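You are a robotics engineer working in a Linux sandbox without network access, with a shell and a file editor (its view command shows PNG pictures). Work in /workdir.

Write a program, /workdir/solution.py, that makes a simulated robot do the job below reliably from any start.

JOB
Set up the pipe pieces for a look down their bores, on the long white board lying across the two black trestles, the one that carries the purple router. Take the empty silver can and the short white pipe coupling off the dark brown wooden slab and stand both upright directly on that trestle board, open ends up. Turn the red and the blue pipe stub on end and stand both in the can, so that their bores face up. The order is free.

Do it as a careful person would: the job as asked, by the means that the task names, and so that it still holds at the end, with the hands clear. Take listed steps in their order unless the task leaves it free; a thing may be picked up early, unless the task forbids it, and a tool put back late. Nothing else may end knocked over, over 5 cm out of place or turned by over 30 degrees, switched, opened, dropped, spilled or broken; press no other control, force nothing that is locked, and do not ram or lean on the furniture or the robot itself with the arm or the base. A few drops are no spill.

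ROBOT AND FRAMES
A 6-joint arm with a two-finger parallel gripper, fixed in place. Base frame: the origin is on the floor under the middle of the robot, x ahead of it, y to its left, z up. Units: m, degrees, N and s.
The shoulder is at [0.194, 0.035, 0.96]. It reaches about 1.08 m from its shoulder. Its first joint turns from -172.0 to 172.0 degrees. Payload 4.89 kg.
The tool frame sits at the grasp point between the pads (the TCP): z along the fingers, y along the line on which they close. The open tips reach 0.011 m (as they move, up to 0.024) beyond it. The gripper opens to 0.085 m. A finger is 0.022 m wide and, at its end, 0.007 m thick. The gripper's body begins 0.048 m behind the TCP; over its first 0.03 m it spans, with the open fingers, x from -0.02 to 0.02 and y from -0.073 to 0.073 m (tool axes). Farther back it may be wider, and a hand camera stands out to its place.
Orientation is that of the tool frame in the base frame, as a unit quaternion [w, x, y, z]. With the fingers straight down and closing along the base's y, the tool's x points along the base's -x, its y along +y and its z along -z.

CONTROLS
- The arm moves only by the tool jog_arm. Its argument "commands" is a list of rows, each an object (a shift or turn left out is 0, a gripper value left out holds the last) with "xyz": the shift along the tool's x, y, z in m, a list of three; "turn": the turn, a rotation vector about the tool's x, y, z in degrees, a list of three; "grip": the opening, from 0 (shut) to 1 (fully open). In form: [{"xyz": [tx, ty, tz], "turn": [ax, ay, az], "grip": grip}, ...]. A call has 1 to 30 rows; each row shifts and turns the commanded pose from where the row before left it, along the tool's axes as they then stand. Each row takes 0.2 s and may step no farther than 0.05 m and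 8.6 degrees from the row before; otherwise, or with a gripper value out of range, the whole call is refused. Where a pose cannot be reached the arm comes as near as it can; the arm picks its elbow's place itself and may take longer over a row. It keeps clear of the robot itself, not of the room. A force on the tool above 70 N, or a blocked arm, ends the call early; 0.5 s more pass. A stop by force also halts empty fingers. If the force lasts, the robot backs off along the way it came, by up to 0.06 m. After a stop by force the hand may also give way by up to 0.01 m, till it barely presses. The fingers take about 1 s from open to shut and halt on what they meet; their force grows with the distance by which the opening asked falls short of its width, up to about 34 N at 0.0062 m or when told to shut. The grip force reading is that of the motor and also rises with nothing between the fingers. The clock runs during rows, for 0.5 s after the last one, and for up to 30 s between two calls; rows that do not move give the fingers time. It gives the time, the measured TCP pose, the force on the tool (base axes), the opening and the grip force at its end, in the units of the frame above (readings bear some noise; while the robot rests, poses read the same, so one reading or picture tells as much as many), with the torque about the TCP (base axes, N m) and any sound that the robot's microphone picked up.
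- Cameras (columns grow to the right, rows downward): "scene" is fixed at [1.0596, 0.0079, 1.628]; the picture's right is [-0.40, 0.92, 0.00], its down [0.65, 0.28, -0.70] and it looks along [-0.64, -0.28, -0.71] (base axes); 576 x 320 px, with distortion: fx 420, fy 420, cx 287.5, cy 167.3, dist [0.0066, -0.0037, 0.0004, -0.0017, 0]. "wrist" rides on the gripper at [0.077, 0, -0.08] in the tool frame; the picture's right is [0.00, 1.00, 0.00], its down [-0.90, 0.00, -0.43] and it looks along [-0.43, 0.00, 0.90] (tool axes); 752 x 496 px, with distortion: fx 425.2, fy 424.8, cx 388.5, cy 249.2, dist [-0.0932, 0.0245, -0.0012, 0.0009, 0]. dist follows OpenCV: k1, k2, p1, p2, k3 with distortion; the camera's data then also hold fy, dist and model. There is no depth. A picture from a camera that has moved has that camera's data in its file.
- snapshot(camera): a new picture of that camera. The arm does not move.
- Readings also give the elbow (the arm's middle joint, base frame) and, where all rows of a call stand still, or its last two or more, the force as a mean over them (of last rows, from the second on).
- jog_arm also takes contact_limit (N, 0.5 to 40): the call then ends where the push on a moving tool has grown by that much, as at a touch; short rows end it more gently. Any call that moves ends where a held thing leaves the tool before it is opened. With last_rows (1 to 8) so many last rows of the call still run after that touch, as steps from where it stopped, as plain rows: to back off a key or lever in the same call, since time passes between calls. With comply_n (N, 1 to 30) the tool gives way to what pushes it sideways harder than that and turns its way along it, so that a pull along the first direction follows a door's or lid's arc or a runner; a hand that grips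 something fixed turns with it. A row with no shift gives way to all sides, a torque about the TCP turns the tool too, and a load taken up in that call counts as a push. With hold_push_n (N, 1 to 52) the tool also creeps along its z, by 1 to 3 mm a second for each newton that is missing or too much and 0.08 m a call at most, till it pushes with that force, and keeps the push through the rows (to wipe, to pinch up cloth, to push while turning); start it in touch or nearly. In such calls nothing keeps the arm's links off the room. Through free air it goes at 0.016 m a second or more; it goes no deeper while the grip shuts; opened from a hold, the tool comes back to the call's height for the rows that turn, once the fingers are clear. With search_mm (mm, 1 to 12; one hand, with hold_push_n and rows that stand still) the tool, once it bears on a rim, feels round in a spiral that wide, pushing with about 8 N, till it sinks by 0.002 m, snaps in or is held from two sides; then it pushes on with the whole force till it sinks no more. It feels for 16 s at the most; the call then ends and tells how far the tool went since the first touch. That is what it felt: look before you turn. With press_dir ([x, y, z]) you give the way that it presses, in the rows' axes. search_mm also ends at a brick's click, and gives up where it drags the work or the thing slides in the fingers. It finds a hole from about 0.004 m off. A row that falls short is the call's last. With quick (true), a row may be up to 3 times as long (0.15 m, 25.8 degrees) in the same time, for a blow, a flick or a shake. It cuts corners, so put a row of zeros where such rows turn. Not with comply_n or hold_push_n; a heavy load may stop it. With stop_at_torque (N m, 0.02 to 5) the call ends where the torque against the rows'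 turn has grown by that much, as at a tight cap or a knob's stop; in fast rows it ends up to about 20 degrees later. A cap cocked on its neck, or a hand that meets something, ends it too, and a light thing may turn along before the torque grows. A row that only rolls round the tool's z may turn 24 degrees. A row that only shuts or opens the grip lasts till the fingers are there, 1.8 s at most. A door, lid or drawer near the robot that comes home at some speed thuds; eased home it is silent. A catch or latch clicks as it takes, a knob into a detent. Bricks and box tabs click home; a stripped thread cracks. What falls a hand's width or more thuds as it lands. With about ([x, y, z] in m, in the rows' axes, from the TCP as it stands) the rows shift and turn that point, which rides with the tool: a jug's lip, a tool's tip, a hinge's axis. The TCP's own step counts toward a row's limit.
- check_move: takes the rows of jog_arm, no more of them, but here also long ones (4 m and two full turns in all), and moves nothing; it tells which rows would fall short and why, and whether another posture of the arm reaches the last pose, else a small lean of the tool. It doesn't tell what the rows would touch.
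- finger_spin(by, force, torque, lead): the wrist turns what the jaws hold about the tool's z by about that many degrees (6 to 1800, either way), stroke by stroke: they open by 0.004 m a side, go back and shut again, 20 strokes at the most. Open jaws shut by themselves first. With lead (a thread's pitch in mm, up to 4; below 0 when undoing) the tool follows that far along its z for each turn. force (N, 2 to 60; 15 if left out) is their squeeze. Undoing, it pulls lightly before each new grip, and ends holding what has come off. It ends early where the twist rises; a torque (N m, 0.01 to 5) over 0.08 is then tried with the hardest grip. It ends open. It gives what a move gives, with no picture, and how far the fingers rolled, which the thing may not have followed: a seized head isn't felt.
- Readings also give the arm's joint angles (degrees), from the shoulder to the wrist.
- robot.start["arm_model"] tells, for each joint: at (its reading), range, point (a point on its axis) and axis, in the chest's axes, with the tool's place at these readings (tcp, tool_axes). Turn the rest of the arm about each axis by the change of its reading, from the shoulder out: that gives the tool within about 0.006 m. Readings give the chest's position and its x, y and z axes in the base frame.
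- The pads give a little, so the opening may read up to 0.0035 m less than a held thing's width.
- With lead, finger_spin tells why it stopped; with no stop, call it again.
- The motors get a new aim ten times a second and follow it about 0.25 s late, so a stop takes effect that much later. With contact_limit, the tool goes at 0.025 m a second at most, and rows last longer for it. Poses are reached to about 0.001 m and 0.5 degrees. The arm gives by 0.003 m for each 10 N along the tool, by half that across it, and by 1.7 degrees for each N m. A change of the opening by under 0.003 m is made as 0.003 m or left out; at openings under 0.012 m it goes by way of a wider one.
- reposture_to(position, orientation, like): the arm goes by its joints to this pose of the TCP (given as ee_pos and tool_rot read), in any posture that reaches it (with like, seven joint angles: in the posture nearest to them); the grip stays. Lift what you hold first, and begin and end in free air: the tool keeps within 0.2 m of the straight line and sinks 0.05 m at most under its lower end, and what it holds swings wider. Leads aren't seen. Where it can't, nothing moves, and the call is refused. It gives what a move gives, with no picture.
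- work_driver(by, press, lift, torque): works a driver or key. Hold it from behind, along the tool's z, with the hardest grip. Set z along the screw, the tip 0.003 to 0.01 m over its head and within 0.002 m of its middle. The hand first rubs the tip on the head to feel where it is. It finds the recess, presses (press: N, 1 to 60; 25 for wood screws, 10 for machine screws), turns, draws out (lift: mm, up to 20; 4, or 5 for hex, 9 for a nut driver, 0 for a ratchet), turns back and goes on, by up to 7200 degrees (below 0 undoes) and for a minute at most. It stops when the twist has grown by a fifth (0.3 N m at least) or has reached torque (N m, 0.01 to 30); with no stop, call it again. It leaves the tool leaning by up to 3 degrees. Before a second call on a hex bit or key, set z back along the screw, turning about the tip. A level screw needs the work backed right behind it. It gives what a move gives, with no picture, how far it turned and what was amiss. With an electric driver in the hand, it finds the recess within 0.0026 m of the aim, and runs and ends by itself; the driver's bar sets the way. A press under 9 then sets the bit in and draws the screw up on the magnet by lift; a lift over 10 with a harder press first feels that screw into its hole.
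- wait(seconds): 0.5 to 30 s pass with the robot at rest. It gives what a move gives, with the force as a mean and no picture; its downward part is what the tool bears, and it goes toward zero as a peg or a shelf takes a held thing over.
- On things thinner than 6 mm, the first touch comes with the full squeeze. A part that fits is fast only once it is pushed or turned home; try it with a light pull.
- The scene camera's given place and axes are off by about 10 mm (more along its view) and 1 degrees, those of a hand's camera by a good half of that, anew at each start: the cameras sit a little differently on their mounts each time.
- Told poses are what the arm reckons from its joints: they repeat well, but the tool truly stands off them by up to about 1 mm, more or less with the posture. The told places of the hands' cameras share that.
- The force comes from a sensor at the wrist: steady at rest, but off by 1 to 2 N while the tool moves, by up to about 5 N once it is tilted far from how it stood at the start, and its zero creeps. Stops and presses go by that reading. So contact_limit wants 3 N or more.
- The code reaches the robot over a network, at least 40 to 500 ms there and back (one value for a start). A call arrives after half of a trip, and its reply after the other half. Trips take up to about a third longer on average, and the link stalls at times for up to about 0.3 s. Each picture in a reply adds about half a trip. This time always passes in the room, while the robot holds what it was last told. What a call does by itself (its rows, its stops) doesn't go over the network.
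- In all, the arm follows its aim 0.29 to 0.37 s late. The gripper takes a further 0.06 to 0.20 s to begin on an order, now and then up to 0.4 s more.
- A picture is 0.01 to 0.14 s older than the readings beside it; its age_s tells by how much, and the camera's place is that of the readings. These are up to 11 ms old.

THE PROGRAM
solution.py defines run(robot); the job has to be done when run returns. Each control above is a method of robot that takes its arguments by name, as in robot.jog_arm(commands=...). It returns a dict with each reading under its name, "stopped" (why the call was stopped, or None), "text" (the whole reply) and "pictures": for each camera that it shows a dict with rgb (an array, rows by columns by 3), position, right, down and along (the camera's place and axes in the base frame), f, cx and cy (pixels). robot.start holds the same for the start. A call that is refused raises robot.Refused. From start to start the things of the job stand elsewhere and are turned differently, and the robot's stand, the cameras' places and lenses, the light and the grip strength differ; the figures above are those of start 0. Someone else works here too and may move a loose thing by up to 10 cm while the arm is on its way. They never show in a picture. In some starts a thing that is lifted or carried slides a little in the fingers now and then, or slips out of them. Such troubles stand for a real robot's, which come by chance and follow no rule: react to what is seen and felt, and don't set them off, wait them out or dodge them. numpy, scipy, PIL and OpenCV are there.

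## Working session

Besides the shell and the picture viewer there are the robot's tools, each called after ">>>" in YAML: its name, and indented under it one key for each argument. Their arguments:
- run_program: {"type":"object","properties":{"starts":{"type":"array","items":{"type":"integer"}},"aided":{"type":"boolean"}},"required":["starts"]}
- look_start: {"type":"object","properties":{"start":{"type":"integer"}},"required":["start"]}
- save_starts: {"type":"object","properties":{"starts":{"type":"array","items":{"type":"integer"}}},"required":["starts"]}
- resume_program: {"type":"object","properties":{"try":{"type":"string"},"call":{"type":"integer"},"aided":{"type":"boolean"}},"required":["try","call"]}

Start 0 reads:
time: 0.0
ee_pos: [0.302, -0.395, 1.1745]
tool_rot: [0.0, -0.001, 1.0, -0.001]
force: [0.0, 0.0, 0.0]
moment: [0.0, 0.0, 0.0]
width: 0.0851
gripper_force: 0.2
joint angles: [-75.3, -6.4, 0.0, 91.4, 85.0, 90.0, -75.4]
elbow: [0.0551, 0.0481, 1.3821]
chest position: [-0.0001, -0.0001, 0.96]
chest axes: [[1.0, 0.0, 0.0], [0.0, 1.0, 0.0], [0.0, 0.0, 1.0]]
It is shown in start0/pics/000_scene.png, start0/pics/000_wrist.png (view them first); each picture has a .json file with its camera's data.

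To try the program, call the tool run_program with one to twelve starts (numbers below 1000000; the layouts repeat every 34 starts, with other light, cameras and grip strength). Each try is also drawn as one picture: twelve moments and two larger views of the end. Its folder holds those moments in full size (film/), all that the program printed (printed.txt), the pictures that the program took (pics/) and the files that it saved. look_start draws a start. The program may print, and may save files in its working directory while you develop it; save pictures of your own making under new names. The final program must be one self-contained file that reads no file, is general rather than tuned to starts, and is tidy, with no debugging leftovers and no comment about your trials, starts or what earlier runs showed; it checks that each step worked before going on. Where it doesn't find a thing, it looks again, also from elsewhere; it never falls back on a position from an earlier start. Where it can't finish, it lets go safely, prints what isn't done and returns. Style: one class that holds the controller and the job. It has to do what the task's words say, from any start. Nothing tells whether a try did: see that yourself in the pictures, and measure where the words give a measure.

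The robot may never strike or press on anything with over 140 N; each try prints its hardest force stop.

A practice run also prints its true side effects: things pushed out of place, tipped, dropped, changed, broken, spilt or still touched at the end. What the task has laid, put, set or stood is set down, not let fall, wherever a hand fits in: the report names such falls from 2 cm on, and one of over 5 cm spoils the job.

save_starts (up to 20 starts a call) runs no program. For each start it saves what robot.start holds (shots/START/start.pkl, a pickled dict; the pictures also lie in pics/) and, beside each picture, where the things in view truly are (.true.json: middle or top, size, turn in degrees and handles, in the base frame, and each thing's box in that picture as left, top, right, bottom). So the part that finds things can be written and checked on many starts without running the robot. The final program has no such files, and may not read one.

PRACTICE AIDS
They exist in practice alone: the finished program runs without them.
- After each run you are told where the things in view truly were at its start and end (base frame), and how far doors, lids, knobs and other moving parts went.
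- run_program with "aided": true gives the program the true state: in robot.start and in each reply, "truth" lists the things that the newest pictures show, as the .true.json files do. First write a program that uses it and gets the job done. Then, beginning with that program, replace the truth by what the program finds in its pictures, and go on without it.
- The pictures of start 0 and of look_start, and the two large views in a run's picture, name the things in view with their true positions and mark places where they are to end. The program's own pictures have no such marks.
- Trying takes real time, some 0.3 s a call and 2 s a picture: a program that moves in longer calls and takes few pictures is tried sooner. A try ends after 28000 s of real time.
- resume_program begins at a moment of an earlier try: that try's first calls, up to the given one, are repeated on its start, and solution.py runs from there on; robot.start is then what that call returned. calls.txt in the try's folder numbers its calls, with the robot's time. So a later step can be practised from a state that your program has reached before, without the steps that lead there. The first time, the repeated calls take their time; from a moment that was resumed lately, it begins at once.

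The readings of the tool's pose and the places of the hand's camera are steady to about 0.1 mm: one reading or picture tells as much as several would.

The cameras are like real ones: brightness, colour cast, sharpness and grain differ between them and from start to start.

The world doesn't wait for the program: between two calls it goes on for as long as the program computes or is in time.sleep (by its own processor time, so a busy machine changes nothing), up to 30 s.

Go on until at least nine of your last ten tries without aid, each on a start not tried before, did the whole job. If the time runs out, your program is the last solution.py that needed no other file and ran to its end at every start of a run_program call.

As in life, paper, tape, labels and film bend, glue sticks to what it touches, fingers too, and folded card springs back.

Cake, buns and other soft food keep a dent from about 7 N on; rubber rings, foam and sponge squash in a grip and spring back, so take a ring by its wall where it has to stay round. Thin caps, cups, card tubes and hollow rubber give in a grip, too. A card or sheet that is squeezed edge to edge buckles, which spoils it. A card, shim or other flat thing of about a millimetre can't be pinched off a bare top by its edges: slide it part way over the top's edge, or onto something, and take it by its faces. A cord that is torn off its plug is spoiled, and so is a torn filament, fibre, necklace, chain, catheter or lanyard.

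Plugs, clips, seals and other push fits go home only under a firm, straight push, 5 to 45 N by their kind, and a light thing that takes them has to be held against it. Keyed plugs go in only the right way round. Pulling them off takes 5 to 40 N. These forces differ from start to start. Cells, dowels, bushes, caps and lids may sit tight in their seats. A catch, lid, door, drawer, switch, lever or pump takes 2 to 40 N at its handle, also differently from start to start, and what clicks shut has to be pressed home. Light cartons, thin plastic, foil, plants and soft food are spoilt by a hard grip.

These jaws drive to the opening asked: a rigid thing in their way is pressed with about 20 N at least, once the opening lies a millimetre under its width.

```bash
cd /workdir; ls -laR . | head -50; cat start0/pics/*.json; nproc; python3 -V; python3 -c "import cv2, scipy, numpy; print(cv2.__version__, scipy.__version__, numpy.__version__)"
```

```text
.:
total 16
drwxr-xr-x  4 agent agent 4096 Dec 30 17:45 .
drwxr-xr-x 22 root  root  4096 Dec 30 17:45 ..
drwxr-xr-x  2 agent agent 4096 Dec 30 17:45 pics
drwxr-xr-x  3 agent agent 4096 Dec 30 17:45 start0

./pics:
total 8
drwxr-xr-x 2 agent agent 4096 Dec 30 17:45 .
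drwxr-xr-x 4 agent agent 4096 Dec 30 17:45 ..

./start0:
total 12
drwxr-xr-x 3 agent agent 4096 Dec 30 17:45 .
drwxr-xr-x 4 agent agent 4096 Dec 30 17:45 ..
drwxr-xr-x 2 agent agent 4096 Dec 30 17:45 pics

./start0/pics:
total 708
drwxr-xr-x 2 agent agent   4096 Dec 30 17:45 .
drwxr-xr-x 3 agent agent   4096 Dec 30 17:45 ..
-rw-r--r-- 1 agent agent    274 Jan  1  1970 000_scene.json
-rw-r--r-- 1 agent agent 272333 Jan  1  1970 000_scene.png
-rw-r--r-- 1 agent agent    273 Jan  1  1970 000_wrist.json
-rw-r--r-- 1 agent agent 430897 Jan  1  1970 000_wrist.png
{"position": [1.0596, 0.0079, 1.628], "right": [-0.399, 0.917, 0.0], "down": [0.6523, 0.2838, -0.7028], "along": [-0.6445, -0.2804, -0.7114], "f": 420.0, "cx": 287.5, "cy": 167.3, "fy": 420.0, "dist": [0.0066, -0.0037, 0.0004, -0.0017, 0], "model": "radial", "age_s": 0.033}{"position": [0.225, -0.3953, 1.255], "right": [-0.0017, 1.0, -0.0012], "down": [0.9019, 0.0021, 0.432], "along": [0.432, -0.0003, -0.9019], "f": 425.2, "cx": 388.5, "cy": 249.2, "fy": 424.8, "dist": [-0.0932, 0.0245, -0.0012, 0.0009, 0], "model": "radial", "age_s": 0.037}2
Python 3.13.15
4.12.0 1.16.1 2.3.5
```

View /workdir/start0/pics/000_scene.png

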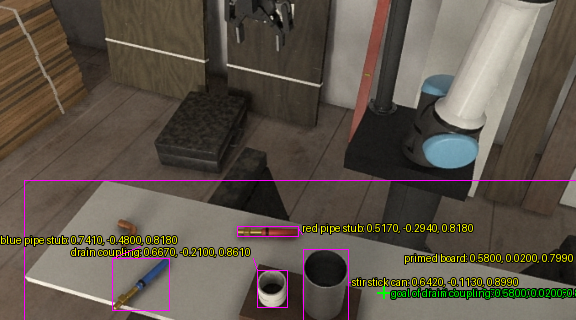

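View /workdir/start0/pics/000_wrist.png

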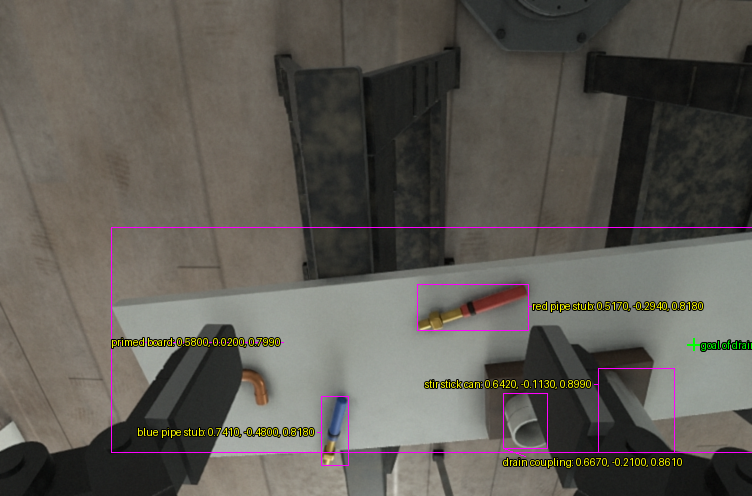

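>>> save_starts:
  starts: [0,1,2,3,4,5,6,7,8,9,10,11,12,13,14,15,16,17,18,19]

```text
shots/0: start.pkl, pics/000_scene.true.json, pics/000_wrist.true.json
shots/1: start.pkl, pics/000_scene.true.json, pics/000_wrist.true.json
shots/2: start.pkl, pics/000_scene.true.json, pics/000_wrist.true.json
shots/3: start.pkl, pics/000_scene.true.json, pics/000_wrist.true.json
shots/4: start.pkl, pics/000_scene.true.json, pics/000_wrist.true.json
shots/5: start.pkl, pics/000_scene.true.json, pics/000_wrist.true.json
shots/6: start.pkl, pics/000_scene.true.json, pics/000_wrist.true.json
shots/7: start.pkl, pics/000_scene.true.json, pics/000_wrist.true.json
shots/8: start.pkl, pics/000_scene.true.json, pics/000_wrist.true.json
shots/9: start.pkl, pics/000_scene.true.json, pics/000_wrist.true.json
shots/10: start.pkl, pics/000_scene.true.json, pics/000_wrist.true.json
shots/11: start.pkl, pics/000_scene.true.json, pics/000_wrist.true.json
shots/12: start.pkl, pics/000_scene.true.json, pics/000_wrist.true.json
shots/13: start.pkl, pics/000_scene.true.json, pics/000_wrist.true.json
shots/14: start.pkl, pics/000_scene.true.json, pics/000_wrist.true.json
shots/15: start.pkl, pics/000_scene.true.json, pics/000_wrist.true.json
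shots/16: start.pkl, pics/000_scene.true.json, pics/000_wrist.true.json
shots/17: start.pkl, pics/000_scene.true.json, pics/000_wrist.true.json
shots/18: start.pkl, pics/000_scene.true.json, pics/000_wrist.true.json
shots/19: start.pkl, pics/000_scene.true.json, pics/000_wrist.true.json
```

>>> look_start:
  start: 1

```text
time: 0.0
ee_pos: [0.5132, -0.2257, 1.1729]
tool_rot: [0.0, 0.0, 1.0, 0.0]
force: [0.0, 0.0, 0.0]
moment: [0.0, 0.0, 0.0]
width: 0.0852
gripper_force: 0.1
joint angles: [-41.8, -0.4, 0.0, 86.0, 85.6, 90.0, -41.8]
elbow: [0.063, 0.007, 1.3848]
chest position: [0.0, -0.0001, 0.9601]
chest axes: [[1.0, 0.0, 0.0], [0.0, 1.0, 0.0], [0.0, 0.0, 1.0]]
pictures: runs/002_start1/pics/000_scene.png, runs/002_start1/pics/000_wrist.png
```

>>> save_starts:
  starts: [20,21,22,23,24,25,26,27,28,29,30,31,32,33]

```text
shots/20: start.pkl, pics/000_scene.true.json, pics/000_wrist.true.json
shots/21: start.pkl, pics/000_scene.true.json, pics/000_wrist.true.json
shots/22: start.pkl, pics/000_scene.true.json, pics/000_wrist.true.json
shots/23: start.pkl, pics/000_scene.true.json, pics/000_wrist.true.json
shots/24: start.pkl, pics/000_scene.true.json, pics/000_wrist.true.json
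shots/25: start.pkl, pics/000_scene.true.json, pics/000_wrist.true.json
shots/26: start.pkl, pics/000_scene.true.json, pics/000_wrist.true.json
shots/27: start.pkl, pics/000_scene.true.json, pics/000_wrist.true.json
shots/28: start.pkl, pics/000_scene.true.json, pics/000_wrist.true.json
shots/29: start.pkl, pics/000_scene.true.json, pics/000_wrist.true.json
shots/30: start.pkl, pics/000_scene.true.json, pics/000_wrist.true.json
shots/31: start.pkl, pics/000_scene.true.json, pics/000_wrist.true.json
shots/32: start.pkl, pics/000_scene.true.json, pics/000_wrist.true.json
shots/33: start.pkl, pics/000_scene.true.json, pics/000_wrist.true.json
```

```bash
cd /workdir; ls -R shots/0; cat shots/0/pics/*.true.json; python3 -c "
import pickle
d=pickle.load(open('shots/0/start.pkl','rb'))
for k,v in d.items():
    if k=='pictures':
        for c,p in v.items():
            print(c,{a:(b if a!='rgb' else b.shape) for a,b in p.items()})
    else: print(k,repr(v))
"
```

```text
shots/0:
pics
start.pkl

shots/0/pics:
000_scene.json
000_scene.png
000_scene.true.json
000_wrist.json
000_wrist.png
000_wrist.true.json
{"time_s": 0.0, "things": [{"name": "stir stick can", "centre": [0.642, -0.113, 0.899], "size": [0.08, 0.08, 0.12], "yaw": -31.0, "tilt": 0, "foot_top_z": [0.839, 0.959], "box": [303, 249, 348, 321]}, {"name": "primed board", "centre": [0.58, 0.02, 0.799], "size": [1.55, 0.3, 0.019], "yaw": -83.0, "tilt": 0, "foot_top_z": [0.79, 0.809], "box": [24, 180, 590, 337]}, {"name": "drain coupling", "centre": [0.667, -0.21, 0.861], "size": [0.056, 0.056, 0.045], "yaw": -180.0, "tilt": 0, "foot_top_z": [0.839, 0.884], "box": [257, 270, 287, 307]}, {"name": "red pipe stub", "centre": [0.517, -0.294, 0.818], "size": [0.14, 0.018, 0.018], "yaw": -68.0, "tilt": 0, "foot_top_z": [0.808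, 0.827], "box": [237, 226, 298, 236]}, {"name": "blue pipe stub", "centre": [0.741, -0.48, 0.818], "size": [0.14, 0.018, 0.018], "yaw": -13.0, "tilt": 0, "foot_top_z": [0.808, 0.827], "box": [112, 258, 169, 310]}]}{"time_s": 0.0, "things": [{"name": "stir stick can", "centre": [0.642, -0.113, 0.899], "size": [0.08, 0.08, 0.12], "yaw": -31.0, "tilt": 0, "foot_top_z": [0.839, 0.959], "box": [598, 368, 674, 452]}, {"name": "primed board", "centre": [0.58, 0.02, 0.799], "size": [1.55, 0.3, 0.019], "yaw": -83.0, "tilt": 0, "foot_top_z": [0.79, 0.809], "box": [111, 227, 788, 452]}, {"name": "drain coupling", "centre": [0.667, -0.21, 0.861], "size": [0.056, 0.056, 0.045], "yaw": -180.0, "tilt": 0, "foot_top_z": [0.839, 0.884], "box": [503, 393, 547, 448]}, {"name": "red pipe stub", "centre": [0.517, -0.294, 0.818], "size": [0.14, 0.018, 0.018], "yaw": -68.0, "tilt": 0, "foot_top_z": [0.808, 0.827], "box": [417, 284, 528, 330]}, {"name": "blue pipe stub", "centre": [0.741, -0.48, 0.818], "size": [0.14, 0.018, 0.018], "yaw": -13.0, "tilt": 0, "foot_top_z": [0.808, 0.827], "box": [321, 396, 348, 465]}]}stopped None
text 'time: 0.0\nee_pos: [0.302, -0.395, 1.1745]\ntool_rot: [0.0, -0.001, 1.0, -0.001]\nforce: [0.0, 0.0, 0.0]\nmoment: [0.0, 0.0, 0.0]\nwidth: 0.0851\ngripper_force: 0.2\njoint angles: [-75.3, -6.4, 0.0, 91.4, 85.0, 90.0, -75.4]\nelbow: [0.0551, 0.0481, 1.3821]\nchest position: [-0.0001, -0.0001, 0.96]\nchest axes: [[1.0, 0.0, 0.0], [0.0, 1.0, 0.0], [0.0, 0.0, 1.0]]'
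time 0.0
ee_pos [0.302, -0.395, 1.1745]
tool_rot [0.0, -0.001, 1.0, -0.001]
force [0.0, 0.0, 0.0]
moment [0.0, 0.0, 0.0]
width 0.0851
gripper_force 0.2
joint angles [-75.3, -6.4, 0.0, 91.4, 85.0, 90.0, -75.4]
elbow [0.0551, 0.0481, 1.3821]
chest position [-0.0001, -0.0001, 0.96]
chest axes [[1.0, 0.0, 0.0], [0.0, 1.0, 0.0], [0.0, 0.0, 1.0]]
scene {'position': array([1.0596, 0.0079, 1.628 ]), 'right': array([-0.399,  0.917,  0.   ]), 'down': array([ 0.6523,  0.2838, -0.7028]), 'along': array([-0.6445, -0.2804, -0.7114]), 'f': 420.0, 'cx': 287.5, 'cy': 167.3, 'fy': 420.0, 'dist': array([ 0.0066, -0.0037,  0.0004, -0.0017,  0.    ]), 'model': 'radial', 'age_s': 0.033, 'rgb': (320, 576, 3)}
wrist {'position': array([ 0.225 , -0.3953,  1.255 ]), 'right': array([-0.0017,  1.    , -0.0012]), 'down': array([0.9019, 0.0021, 0.432 ]), 'along': array([ 4.320e-01, -3.000e-04, -9.019e-01]), 'f': 425.2, 'cx': 388.5, 'cy': 249.2, 'fy': 424.8, 'dist': array([-0.0932,  0.0245, -0.0012,  0.0009,  0.    ]), 'model': 'radial', 'age_s': 0.037, 'rgb': (496, 752, 3)}
arm_model {'at': [-75.33, -6.4, 0.0, 91.39, 85.05, 89.98, -75.39], 'range': [[-170.0, 170.0], [-95.0, 112.0], [0.0, 0.0], [2.0, 164.0], [-66.0, 273.0], [-170.0, 170.0], [-175.0, 175.0]], 'point': [[0.06, 0.0, 0.0], [0.1935, 0.0349, 0.0], [0.1935, 0.0349, 0.0], [0.0548, 0.0476, 0.4224], [0.1537, -0.3302, 0.4566], [0.2765, -0.298, 0.4566], [0.3019, -0.3948, 0.3567]], 'axis': [[0.0, 0.0, 1.0], [0.9674, 0.2533, 0.0], [0.0, 0.0, 0.0], [0.9674, 0.2533, 0.0], [-0.9674, -0.2533, 0.0], [-0.2533, 0.9674, -0.001], [0.0007, -0.0009, -1.0]], 'slides': [False, False, False, False, False, False, False], 'tcp': [0.302, -0.395, 0.2146], 'tool_axes': [[-1.0, -0.001, -0.0007], [-0.001, 1.0, -0.0009], [0.0007, -0.0009, -1.0]]}
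```

```bash
cd /workdir; mkdir -p dev; cat > dev/sheet.py <<'E'
import pickle, cv2, numpy as np, json
for g in range(0,34,6):
    rows=[]
    for s in range(g,min(g+6,34)):
        d=pickle.load(open(f'shots/{s}/start.pkl','rb'))
        a=d['pictures']['scene']['rgb']; b=d['pictures']['wrist']['rgb']
        a=cv2.resize(a,(int(a.shape[1]*330/a.shape[0]),330)); b=cv2.resize(b,(int(b.shape[1]*330/b.shape[0]),330))
        r=np.hstack([a,b]).copy(); cv2.putText(r,str(s),(5,25),0,0.9,(255,255,0),2)
        r=cv2.resize(r,(1000,300))
        rows.append(r)
    while len(rows)<6: rows.append(rows[0]*0)
    im=np.hstack([np.vstack(rows[:3]),np.vstack(rows[3:])])
    cv2.imwrite(f'dev/sheet{g}.png',im[:,:,::-1])
for s in range(34):
    d=pickle.load(open(f'shots/{s}/start.pkl','rb'))
    T={}
    for c in('scene','wrist'):
        for t in json.load(open(f'shots/{s}/pics/000_{c}.true.json'))['things']: T[t['name']]=t
    print(s,d['ee_pos'],d['chest position'],d['pictures']['scene']['position'],d['pictures']['scene']['rgb'].shape,d['pictures']['wrist']['rgb'].shape, d['pictures']['wrist']['f'])
    for n in sorted(T): t=T[n]; print('    ',n,t['centre'],t['size'],t['yaw'],t['tilt'],t['foot_top_z'])
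E
python3 dev/sheet.py
```

```text
0 [0.302, -0.395, 1.1745] [-0.0001, -0.0001, 0.96] [1.0596 0.0079 1.628 ] (320, 576, 3) (496, 752, 3) 425.2
     blue pipe stub [0.741, -0.48, 0.818] [0.14, 0.018, 0.018] -13.0 0 [0.808, 0.827]
     drain coupling [0.667, -0.21, 0.861] [0.056, 0.056, 0.045] -180.0 0 [0.839, 0.884]
     primed board [0.58, 0.02, 0.799] [1.55, 0.3, 0.019] -83.0 0 [0.79, 0.809]
     red pipe stub [0.517, -0.294, 0.818] [0.14, 0.018, 0.018] -68.0 0 [0.808, 0.827]
     stir stick can [0.642, -0.113, 0.899] [0.08, 0.08, 0.12] -31.0 0 [0.839, 0.959]
1 [0.5132, -0.2257, 1.1729] [0.0, -0.0001, 0.9601] [1.0301 0.3458 1.3867] (320, 576, 3) (496, 752, 3) 425.2
     blue pipe stub [0.645, -0.527, 0.818] [0.14, 0.018, 0.018] -39.0 0 [0.808, 0.827]
     drain coupling [0.758, -0.218, 0.861] [0.056, 0.056, 0.045] -55.0 0 [0.839, 0.884]
     primed board [0.68, 0.02, 0.799] [1.55, 0.3, 0.019] -83.0 0 [0.79, 0.809]
     red pipe stub [0.739, -0.315, 0.818] [0.14, 0.018, 0.018] -165.0 0 [0.808, 0.827]
     stir stick can [0.735, -0.099, 0.899] [0.08, 0.08, 0.12] 100.0 0 [0.839, 0.959]
     walnut worktop sample [0.76, -0.15, 0.824] [0.22, 0.12, 0.03] -83.0 0 [0.809, 0.839]
2 [0.5586, -0.044, 1.2111] [-0.0, -0.0002, 0.9599] [ 1.0266 -0.4597  1.6026] (320, 576, 3) (496, 752, 3) 425.2
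     battery pack [0.59, 0.35, 1.021] [0.086, 0.06, 0.046] -170.0 0 [0.998, 1.044]
     blue pipe stub [0.727, -0.409, 0.818] [0.14, 0.018, 0.018] 73.0 0 [0.808, 0.827]
     drain coupling [0.704, -0.243, 0.861] [0.056, 0.056, 0.045] 108.0 0 [0.839, 0.884]
     primed board [0.63, -0.03, 0.799] [1.55, 0.3, 0.019] -83.0 0 [0.79, 0.809]
     red pipe stub [0.655, -0.412, 0.818] [0.14, 0.018, 0.018] -108.0 0 [0.808, 0.827]
     stir stick can [0.703, -0.145, 0.899] [0.08, 0.08, 0.12] -180.0 0 [0.839, 0.959]
     walnut worktop sample [0.71, -0.2, 0.824] [0.22, 0.12, 0.03] -83.0 0 [0.809, 0.839]
3 [0.5481, 0.116, 1.2071] [0.0001, 0.0001, 0.9599] [ 0.0567 -0.4873  1.6349] (320, 576, 3) (496, 752, 3) 425.2
     battery pack [0.59, 0.35, 1.021] [0.086, 0.06, 0.046] -170.0 0 [0.998, 1.044]
     blue pipe stub [0.653, -0.522, 0.818] [0.14, 0.018, 0.018] 159.0 0 [0.808, 0.827]
     drain coupling [0.695, -0.253, 0.861] [0.056, 0.056, 0.045] -91.0 0 [0.839, 0.884]
     primed board [0.63, -0.03, 0.799] [1.55, 0.3, 0.019] -83.0 0 [0.79, 0.809]
     red pipe stub [0.563, -0.336, 0.818] [0.14, 0.018, 0.018] 51.0 0 [0.808, 0.827]
     stir stick can [0.678, -0.131, 0.899] [0.08, 0.08, 0.12] 95.0 0 [0.839, 0.959]
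     trim router [0.586, 0.349, 0.903] [0.102, 0.095, 0.189] -170.0 0 [0.809, 0.998]
4 [0.4846, -0.2808, 1.2285] [0.0001, -0.0001, 0.96] [ 0.0977 -0.6998  1.4558] (320, 576, 3) (496, 752, 3) 425.2
     blue pipe stub [0.802, -0.427, 0.818] [0.14, 0.018, 0.018] 79.0 0 [0.808, 0.827]
     drain coupling [0.717, -0.26, 0.861] [0.056, 0.056, 0.045] 180.0 0 [0.839, 0.884]
     primed board [0.63, -0.03, 0.799] [1.55, 0.3, 0.019] -83.0 0 [0.79, 0.809]
     red pipe stub [0.607, -0.463, 0.818] [0.14, 0.018, 0.018] 85.0 0 [0.808, 0.827]
     stir stick can [0.726, -0.156, 0.899] [0.08, 0.08, 0.12] -94.0 0 [0.839, 0.959]
5 [0.3989, -0.2564, 1.2776] [0.0, 0.0001, 0.96] [1.0233 0.1953 1.5741] (320, 576, 3) (496, 752, 3) 425.2
     blue pipe stub [0.64, -0.492, 0.818] [0.14, 0.018, 0.018] -139.0 0 [0.808, 0.827]
     drain coupling [0.681, -0.204, 0.861] [0.056, 0.056, 0.045] 45.0 0 [0.839, 0.884]
     primed board [0.58, 0.02, 0.799] [1.55, 0.3, 0.019] -83.0 0 [0.79, 0.809]
     red pipe stub [0.675, -0.34, 0.818] [0.14, 0.018, 0.018] -171.0 0 [0.808, 0.827]
     stir stick can [0.653, -0.095, 0.899] [0.08, 0.08, 0.12] 180.0 0 [0.839, 0.959]
6 [0.4659, -0.0848, 1.2704] [-0.0001, 0.0, 0.9599] [ 0.9127 -0.7187  1.6678] (320, 576, 3) (496, 752, 3) 425.2
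     blue pipe stub [0.674, -0.48, 0.818] [0.14, 0.018, 0.018] -35.0 0 [0.808, 0.827]
     drain coupling [0.744, -0.308, 0.861] [0.056, 0.056, 0.045] -97.0 0 [0.839, 0.884]
     primed board [0.68, -0.08, 0.799] [1.55, 0.3, 0.019] -83.0 0 [0.79, 0.809]
     red pipe stub [0.833, -0.457, 0.818] [0.14, 0.018, 0.018] 99.0 0 [0.808, 0.827]
     stir stick can [0.772, -0.214, 0.899] [0.08, 0.08, 0.12] -101.0 0 [0.839, 0.959]
7 [0.5506, -0.1088, 1.2006] [0.0, -0.0001, 0.9603] [1.0402 0.1271 1.5456] (320, 576, 3) (496, 752, 3) 425.2
     blue pipe stub [0.72, -0.51, 0.818] [0.14, 0.018, 0.018] -140.0 0 [0.808, 0.827]
     drain coupling [0.767, -0.26, 0.861] [0.056, 0.056, 0.045] -180.0 0 [0.839, 0.884]
     primed board [0.68, -0.03, 0.799] [1.55, 0.3, 0.019] -83.0 0 [0.79, 0.809]
     red pipe stub [0.638, -0.243, 0.818] [0.14, 0.018, 0.018] 94.0 0 [0.808, 0.827]
     stir stick can [0.753, -0.145, 0.899] [0.08, 0.08, 0.12] -180.0 0 [0.839, 0.959]
     walnut worktop sample [0.76, -0.2, 0.824] [0.22, 0.12, 0.03] -83.0 0 [0.809, 0.839]
8 [0.483, 0.0029, 1.1749] [0.0, 0.0002, 0.9599] [ 0.8014 -0.5815  1.6109] (320, 576, 3) (496, 752, 3) 425.2
     battery pack [0.59, 0.4, 1.021] [0.086, 0.06, 0.046] -170.0 0 [0.998, 1.044]
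     blue pipe stub [0.658, -0.39, 0.818] [0.14, 0.018, 0.018] -170.0 0 [0.808, 0.827]
     drain coupling [0.741, -0.213, 0.861] [0.056, 0.056, 0.045] 115.0 0 [0.839, 0.884]
     primed board [0.63, 0.02, 0.799] [1.55, 0.3, 0.019] -83.0 0 [0.79, 0.809]
     red pipe stub [0.723, -0.315, 0.818] [0.14, 0.018, 0.018] -1.0 0 [0.808, 0.827]
     stir stick can [0.722, -0.094, 0.899] [0.08, 0.08, 0.12] 15.0 0 [0.839, 0.959]
     walnut worktop sample [0.71, -0.15, 0.824] [0.22, 0.12, 0.03] -83.0 0 [0.809, 0.839]
9 [0.567, 0.1, 1.1847] [-0.0002, -0.0, 0.96] [ 0.0357 -0.577   1.5496] (320, 576, 3) (496, 752, 3) 425.2
     battery pack [0.54, 0.4, 1.021] [0.086, 0.06, 0.046] -170.0 0 [0.998, 1.044]
     blue pipe stub [0.705, -0.332, 0.818] [0.14, 0.018, 0.018] -179.0 0 [0.808, 0.827]
     drain coupling [0.649, -0.21, 0.861] [0.056, 0.056, 0.045] -72.0 0 [0.839, 0.884]
     primed board [0.58, 0.02, 0.799] [1.55, 0.3, 0.019] -83.0 0 [0.79, 0.809]
     red pipe stub [0.634, -0.518, 0.818] [0.14, 0.018, 0.018] 162.0 0 [0.808, 0.827]
     stir stick can [0.653, -0.095, 0.899] [0.08, 0.08, 0.12] -180.0 0 [0.839, 0.959]
     trim router [0.536, 0.399, 0.903] [0.102, 0.095, 0.189] -170.0 0 [0.809, 0.998]
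     walnut worktop sample [0.66, -0.15, 0.824] [0.22, 0.12, 0.03] -83.0 0 [0.809, 0.839]
10 [0.4775, 0.1103, 1.1751] [-0.0, -0.0002, 0.9599] [ 0.7919 -0.723   1.6489] (320, 576, 3) (496, 752, 3) 425.2
     battery pack [0.59, 0.35, 1.021] [0.086, 0.06, 0.046] -170.0 0 [0.998, 1.044]
     blue pipe stub [0.671, -0.526, 0.818] [0.14, 0.018, 0.018] -58.0 0 [0.808, 0.827]
     drain coupling [0.715, -0.248, 0.861] [0.056, 0.056, 0.045] 115.0 0 [0.839, 0.884]
     primed board [0.63, -0.03, 0.799] [1.55, 0.3, 0.019] -83.0 0 [0.79, 0.809]
     red pipe stub [0.647, -0.397, 0.818] [0.14, 0.018, 0.018] 16.0 0 [0.808, 0.827]
     stir stick can [0.703, -0.145, 0.899] [0.08, 0.08, 0.12] -180.0 0 [0.839, 0.959]
     trim router [0.586, 0.349, 0.903] [0.102, 0.095, 0.189] -170.0 0 [0.809, 0.998]Traceback (most recent call last):
  File "/workdir/dev/sheet.py", line 20, in <module>
    for n in sorted(T): t=T[n]; print('    ',n,t['centre'],t['size'],t['yaw'],t['tilt'],t['foot_top_z'])
                                                           ~^^^^^^^^
KeyError: 'size'
```

```bash
cd /workdir; cat > dev/truths.py <<'E'
import pickle, json
for s in range(11,34):
    d=pickle.load(open(f'shots/{s}/start.pkl','rb'))
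    T={}
    for c in('scene','wrist'):
        for t in json.load(open(f'shots/{s}/pics/000_{c}.true.json'))['things']: T[t['name']]=t
    print(s,d['ee_pos'],d['pictures']['scene']['position'])
    for n in sorted(T):
        t=T[n]
        if 'size' in t: 
            if n not in('battery pack','trim router'): print('    ',n[:8],t['centre'],t['yaw'],t['tilt'])
        else: print('    ',t)
E
python3 dev/truths.py; ls dev
```

```text
11 [0.4356, -0.0738, 1.2398] [ 0.8811 -0.8963  1.6647]
     blue pip [0.787, -0.638, 0.818] 70.0 0
     drain co [0.717, -0.21, 0.861] -180.0 0
     primed b [0.63, 0.02, 0.799] -83.0 0
     red pipe [0.579, -0.522, 0.818] -63.0 0
     stir sti [0.694, -0.104, 0.899] 139.0 0
12 [0.464, -0.3011, 1.2502] [ 0.9859 -0.431   1.6671]
     blue pip [0.615, -0.071, 0.818] -138.0 0
     drain co [0.38, -0.47, 0.861] -45.0 0
     primed b [0.283, -0.665, 0.799] 52.0 0
     red pipe [0.519, -0.454, 0.818] -137.0 0
     stir sti [0.295, -0.538, 0.899] 121.0 0
13 [0.3429, 0.3279, 1.2448] [1.3035 0.0728 1.5251]
     blue pip [0.811, -0.148, 0.818] -124.0 0
     drain co [0.74, 0.242, 0.861] -53.0 0
     primed b [0.63, 0.47, 0.799] -83.0 0
     red pipe [0.59, 0.11, 0.818] -140.0 0
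     stir sti [0.703, 0.355, 0.899] 180.0 0
14 [0.2212, -0.446, 1.1749] [ 0.1751 -0.9756  1.4816]
     blue pip [0.791, -0.52, 0.818] -116.0 0
     drain co [0.698, -0.326, 0.861] -67.0 0
     primed b [0.63, -0.08, 0.799] -83.0 0
     red pipe [0.593, -0.682, 0.818] 53.0 0
     stir sti [0.699, -0.205, 0.899] -103.0 0
15 [0.4601, 0.1158, 1.2648] [ 0.8133 -0.9163  1.4905]
     blue pip [0.75, -0.51, 0.818] 45.0 0
     drain co [0.654, -0.225, 0.861] 11.0 0
     primed b [0.58, 0.02, 0.799] -83.0 0
     red pipe [0.576, -0.409, 0.818] 95.0 0
     stir sti [0.678, -0.123, 0.899] -170.0 0
16 [0.4727, -0.0316, 1.2386] [ 0.7083 -0.7872  1.6519]
     blue pip [0.648, -0.564, 0.818] -31.0 0
     drain co [0.717, -0.31, 0.861] -180.0 0
     primed b [0.63, -0.08, 0.799] -83.0 0
     red pipe [0.595, -0.43, 0.818] 145.0 0
     stir sti [0.703, -0.195, 0.899] -180.0 0
17 [0.444, -0.1682, 1.2441] [ 0.8469 -0.8927  1.4848]
     blue pip [0.634, -0.521, 0.818] 121.0 0
     drain co [0.745, -0.181, 0.861] -170.0 0
     primed b [0.68, 0.02, 0.799] -83.0 0
     red pipe [0.624, -0.373, 0.818] 52.0 0
     stir sti [0.753, -0.095, 0.899] 180.0 0
18 [0.4739, 0.0183, 1.2654] [ 0.1097 -0.488   1.6259]
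     blue pip [0.7, -0.497, 0.818] 162.0 0
     drain co [0.737, -0.207, 0.861] -159.0 0
     primed b [0.68, 0.02, 0.799] -83.0 0
     red pipe [0.655, -0.351, 0.818] -159.0 0
     stir sti [0.753, -0.095, 0.899] -180.0 0
19 [0.4479, -0.3495, 1.2017] [ 0.8275 -0.8993  1.4968]
     blue pip [0.801, -0.485, 0.818] 91.0 0
     drain co [0.749, -0.267, 0.861] 16.0 0
     primed b [0.63, -0.03, 0.799] -83.0 0
     red pipe [0.586, -0.284, 0.818] 78.0 0
     stir sti [0.712, -0.136, 0.899] 158.0 0
20 [0.4355, 0.188, 1.1897] [ 0.6903 -1.0092  1.4403]
     blue pip [0.625, -0.366, 0.818] -68.0 0
     drain co [0.694, -0.217, 0.861] -37.0 0
     primed b [0.63, 0.02, 0.799] -83.0 0
     red pipe [0.579, -0.573, 0.818] -106.0 0
     stir sti [0.716, -0.108, 0.899] -15.0 0
     {'name': 'trim router switch', 'centre': [0.582, 0.444, 0.919], 'handles': [[0.582, 0.448, 0.917]], 'moves': 'turns', 'axis': [0.98, 0.17, 0.0], 'pivot': [0.584, 0.433, 0.924], 'now': -0.0, 'shut_open': [0.0, 50.0], 'box': [638, 290, 653, 306]}
21 [0.4888, 0.2134, 1.2119] [ 1.3043 -0.2348  1.4566]
     blue pip [0.79, -0.377, 0.818] -70.0 0
     drain co [0.704, -0.206, 0.861] -6.0 0
     primed b [0.63, 0.02, 0.799] -83.0 0
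     red pipe [0.592, -0.337, 0.818] 135.0 0
     stir sti [0.69, -0.078, 0.899] -177.0 0
22 [0.4899, -0.2729, 1.1739] [1.0103 0.1121 1.6226]
     blue pip [0.648, -0.495, 0.818] 81.0 0
     drain co [0.761, -0.226, 0.861] 84.0 0
     primed b [0.68, 0.02, 0.799] -83.0 0
     red pipe [0.787, -0.382, 0.818] 100.0 0
     stir sti [0.747, -0.123, 0.899] 61.0 0
23 [0.4614, 0.1099, 1.2505] [0.8121 0.3525 1.601 ]
     blue pip [0.659, -0.521, 0.818] -2.0 0
     drain co [0.644, -0.22, 0.861] -137.0 0
     primed b [0.58, 0.02, 0.799] -83.0 0
     red pipe [0.63, -0.389, 0.818] -122.0 0
     stir sti [0.667, -0.09, 0.899] 60.0 0
24 [0.422, 0.2155, 1.2207] [ 0.6407 -0.7901  1.6377]
     blue pip [0.53, -0.494, 0.818] -88.0 0
     drain co [0.675, -0.23, 0.861] 72.0 0
     primed b [0.58, 0.02, 0.799] -83.0 0
     red pipe [0.655, -0.34, 0.818] 14.0 0
     stir sti [0.64, -0.107, 0.899] 93.0 0
     {'name': 'trim router switch', 'centre': [0.532, 0.445, 0.919], 'handles': [[0.531, 0.448, 0.917]], 'moves': 'turns', 'axis': [0.98, 0.17, 0.0], 'pivot': [0.534, 0.433, 0.924], 'now': -0.0, 'shut_open': [0.0, 50.0], 'box': [600, 248, 615, 254]}
25 [0.3451, -0.3253, 1.2319] [ 1.1069 -0.0739  1.6661]
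     blue pip [0.838, -0.513, 0.818] -100.0 0
     drain co [0.758, -0.267, 0.861] 29.0 0
     primed b [0.68, -0.03, 0.799] -83.0 0
     red pipe [0.652, -0.585, 0.818] -95.0 0
     stir sti [0.774, -0.148, 0.899] 103.0 0
26 [0.5175, 0.0015, 1.1823] [ 1.3026 -0.1593  1.5389]
     blue pip [0.769, -0.51, 0.818] 144.0 0
     drain co [0.734, -0.282, 0.861] -171.0 0
     primed b [0.63, -0.03, 0.799] -83.0 0
     red pipe [0.625, -0.637, 0.818] 84.0 0
     stir sti [0.698, -0.141, 0.899] -114.0 0
27 [0.4254, -0.2088, 1.2704] [ 0.0267 -0.6441  1.5803]
     blue pip [0.583, -0.524, 0.818] -105.0 0
     drain co [0.723, -0.192, 0.861] 28.0 0
     primed b [0.63, 0.02, 0.799] -83.0 0
     red pipe [0.746, -0.48, 0.818] 90.0 0
     stir sti [0.692, -0.079, 0.899] -93.0 0
28 [0.4697, -0.3051, 1.2205] [ 0.8818 -0.8586  1.5211]
     blue pip [0.683, -0.537, 0.818] -122.0 0
     drain co [0.779, -0.23, 0.861] -48.0 0
     primed b [0.68, -0.03, 0.799] -83.0 0
     red pipe [0.65, -0.431, 0.818] 7.0 0
     stir sti [0.772, -0.123, 0.899] -86.0 0
29 [0.5196, -0.2039, 1.2291] [0.9445 0.1684 1.6011]
     blue pip [0.776, -0.494, 0.818] -45.0 0
     drain co [0.714, -0.33, 0.861] 9.0 0
     primed b [0.63, -0.08, 0.799] -83.0 0
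     red pipe [0.59, -0.443, 0.818] -100.0 0
     stir sti [0.693, -0.185, 0.899] -123.0 0
30 [0.4524, -0.1868, 1.2804] [ 0.7828 -0.7311  1.6834]
     blue pip [0.643, -0.556, 0.818] -177.0 0
     drain co [0.744, -0.322, 0.861] 96.0 0
     primed b [0.63, -0.08, 0.799] -83.0 0
     red pipe [0.7, -0.485, 0.818] -178.0 0
     stir sti [0.713, -0.189, 0.899] 20.0 0
31 [0.5015, 0.2046, 1.2163] [ 0.8963 -0.7462  1.5229]
     blue pip [0.656, -0.494, 0.818] -158.0 0
     drain co [0.648, -0.209, 0.861] 67.0 0
     primed b [0.58, 0.02, 0.799] -83.0 0
     red pipe [0.622, -0.404, 0.818] 173.0 0
     stir sti [0.666, -0.075, 0.899] -100.0 0
32 [0.3566, -0.3125, 1.2678] [1.0806 0.5107 1.8014]
     blue pip [0.69, -0.48, 0.818] 56.0 0
     drain co [0.729, -0.219, 0.861] -159.0 0
     primed b [0.63, 0.02, 0.799] -83.0 0
     red pipe [0.719, -0.341, 0.818] -46.0 0
     stir sti [0.719, -0.086, 0.899] -107.0 0
33 [0.5604, -0.0121, 1.1889] [1.0863 0.1552 1.5571]
     blue pip [0.767, -0.445, 0.818] -177.0 0
     drain co [0.787, -0.246, 0.861] 112.0 0
     primed b [0.68, -0.03, 0.799] -83.0 0
     red pipe [0.772, -0.566, 0.818] 171.0 0
     stir sti [0.753, -0.145, 0.899] -180.0 0
sheet.py
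sheet0.png
sheet12.png
sheet18.png
sheet24.png
sheet30.png
sheet6.png
truths.py
```

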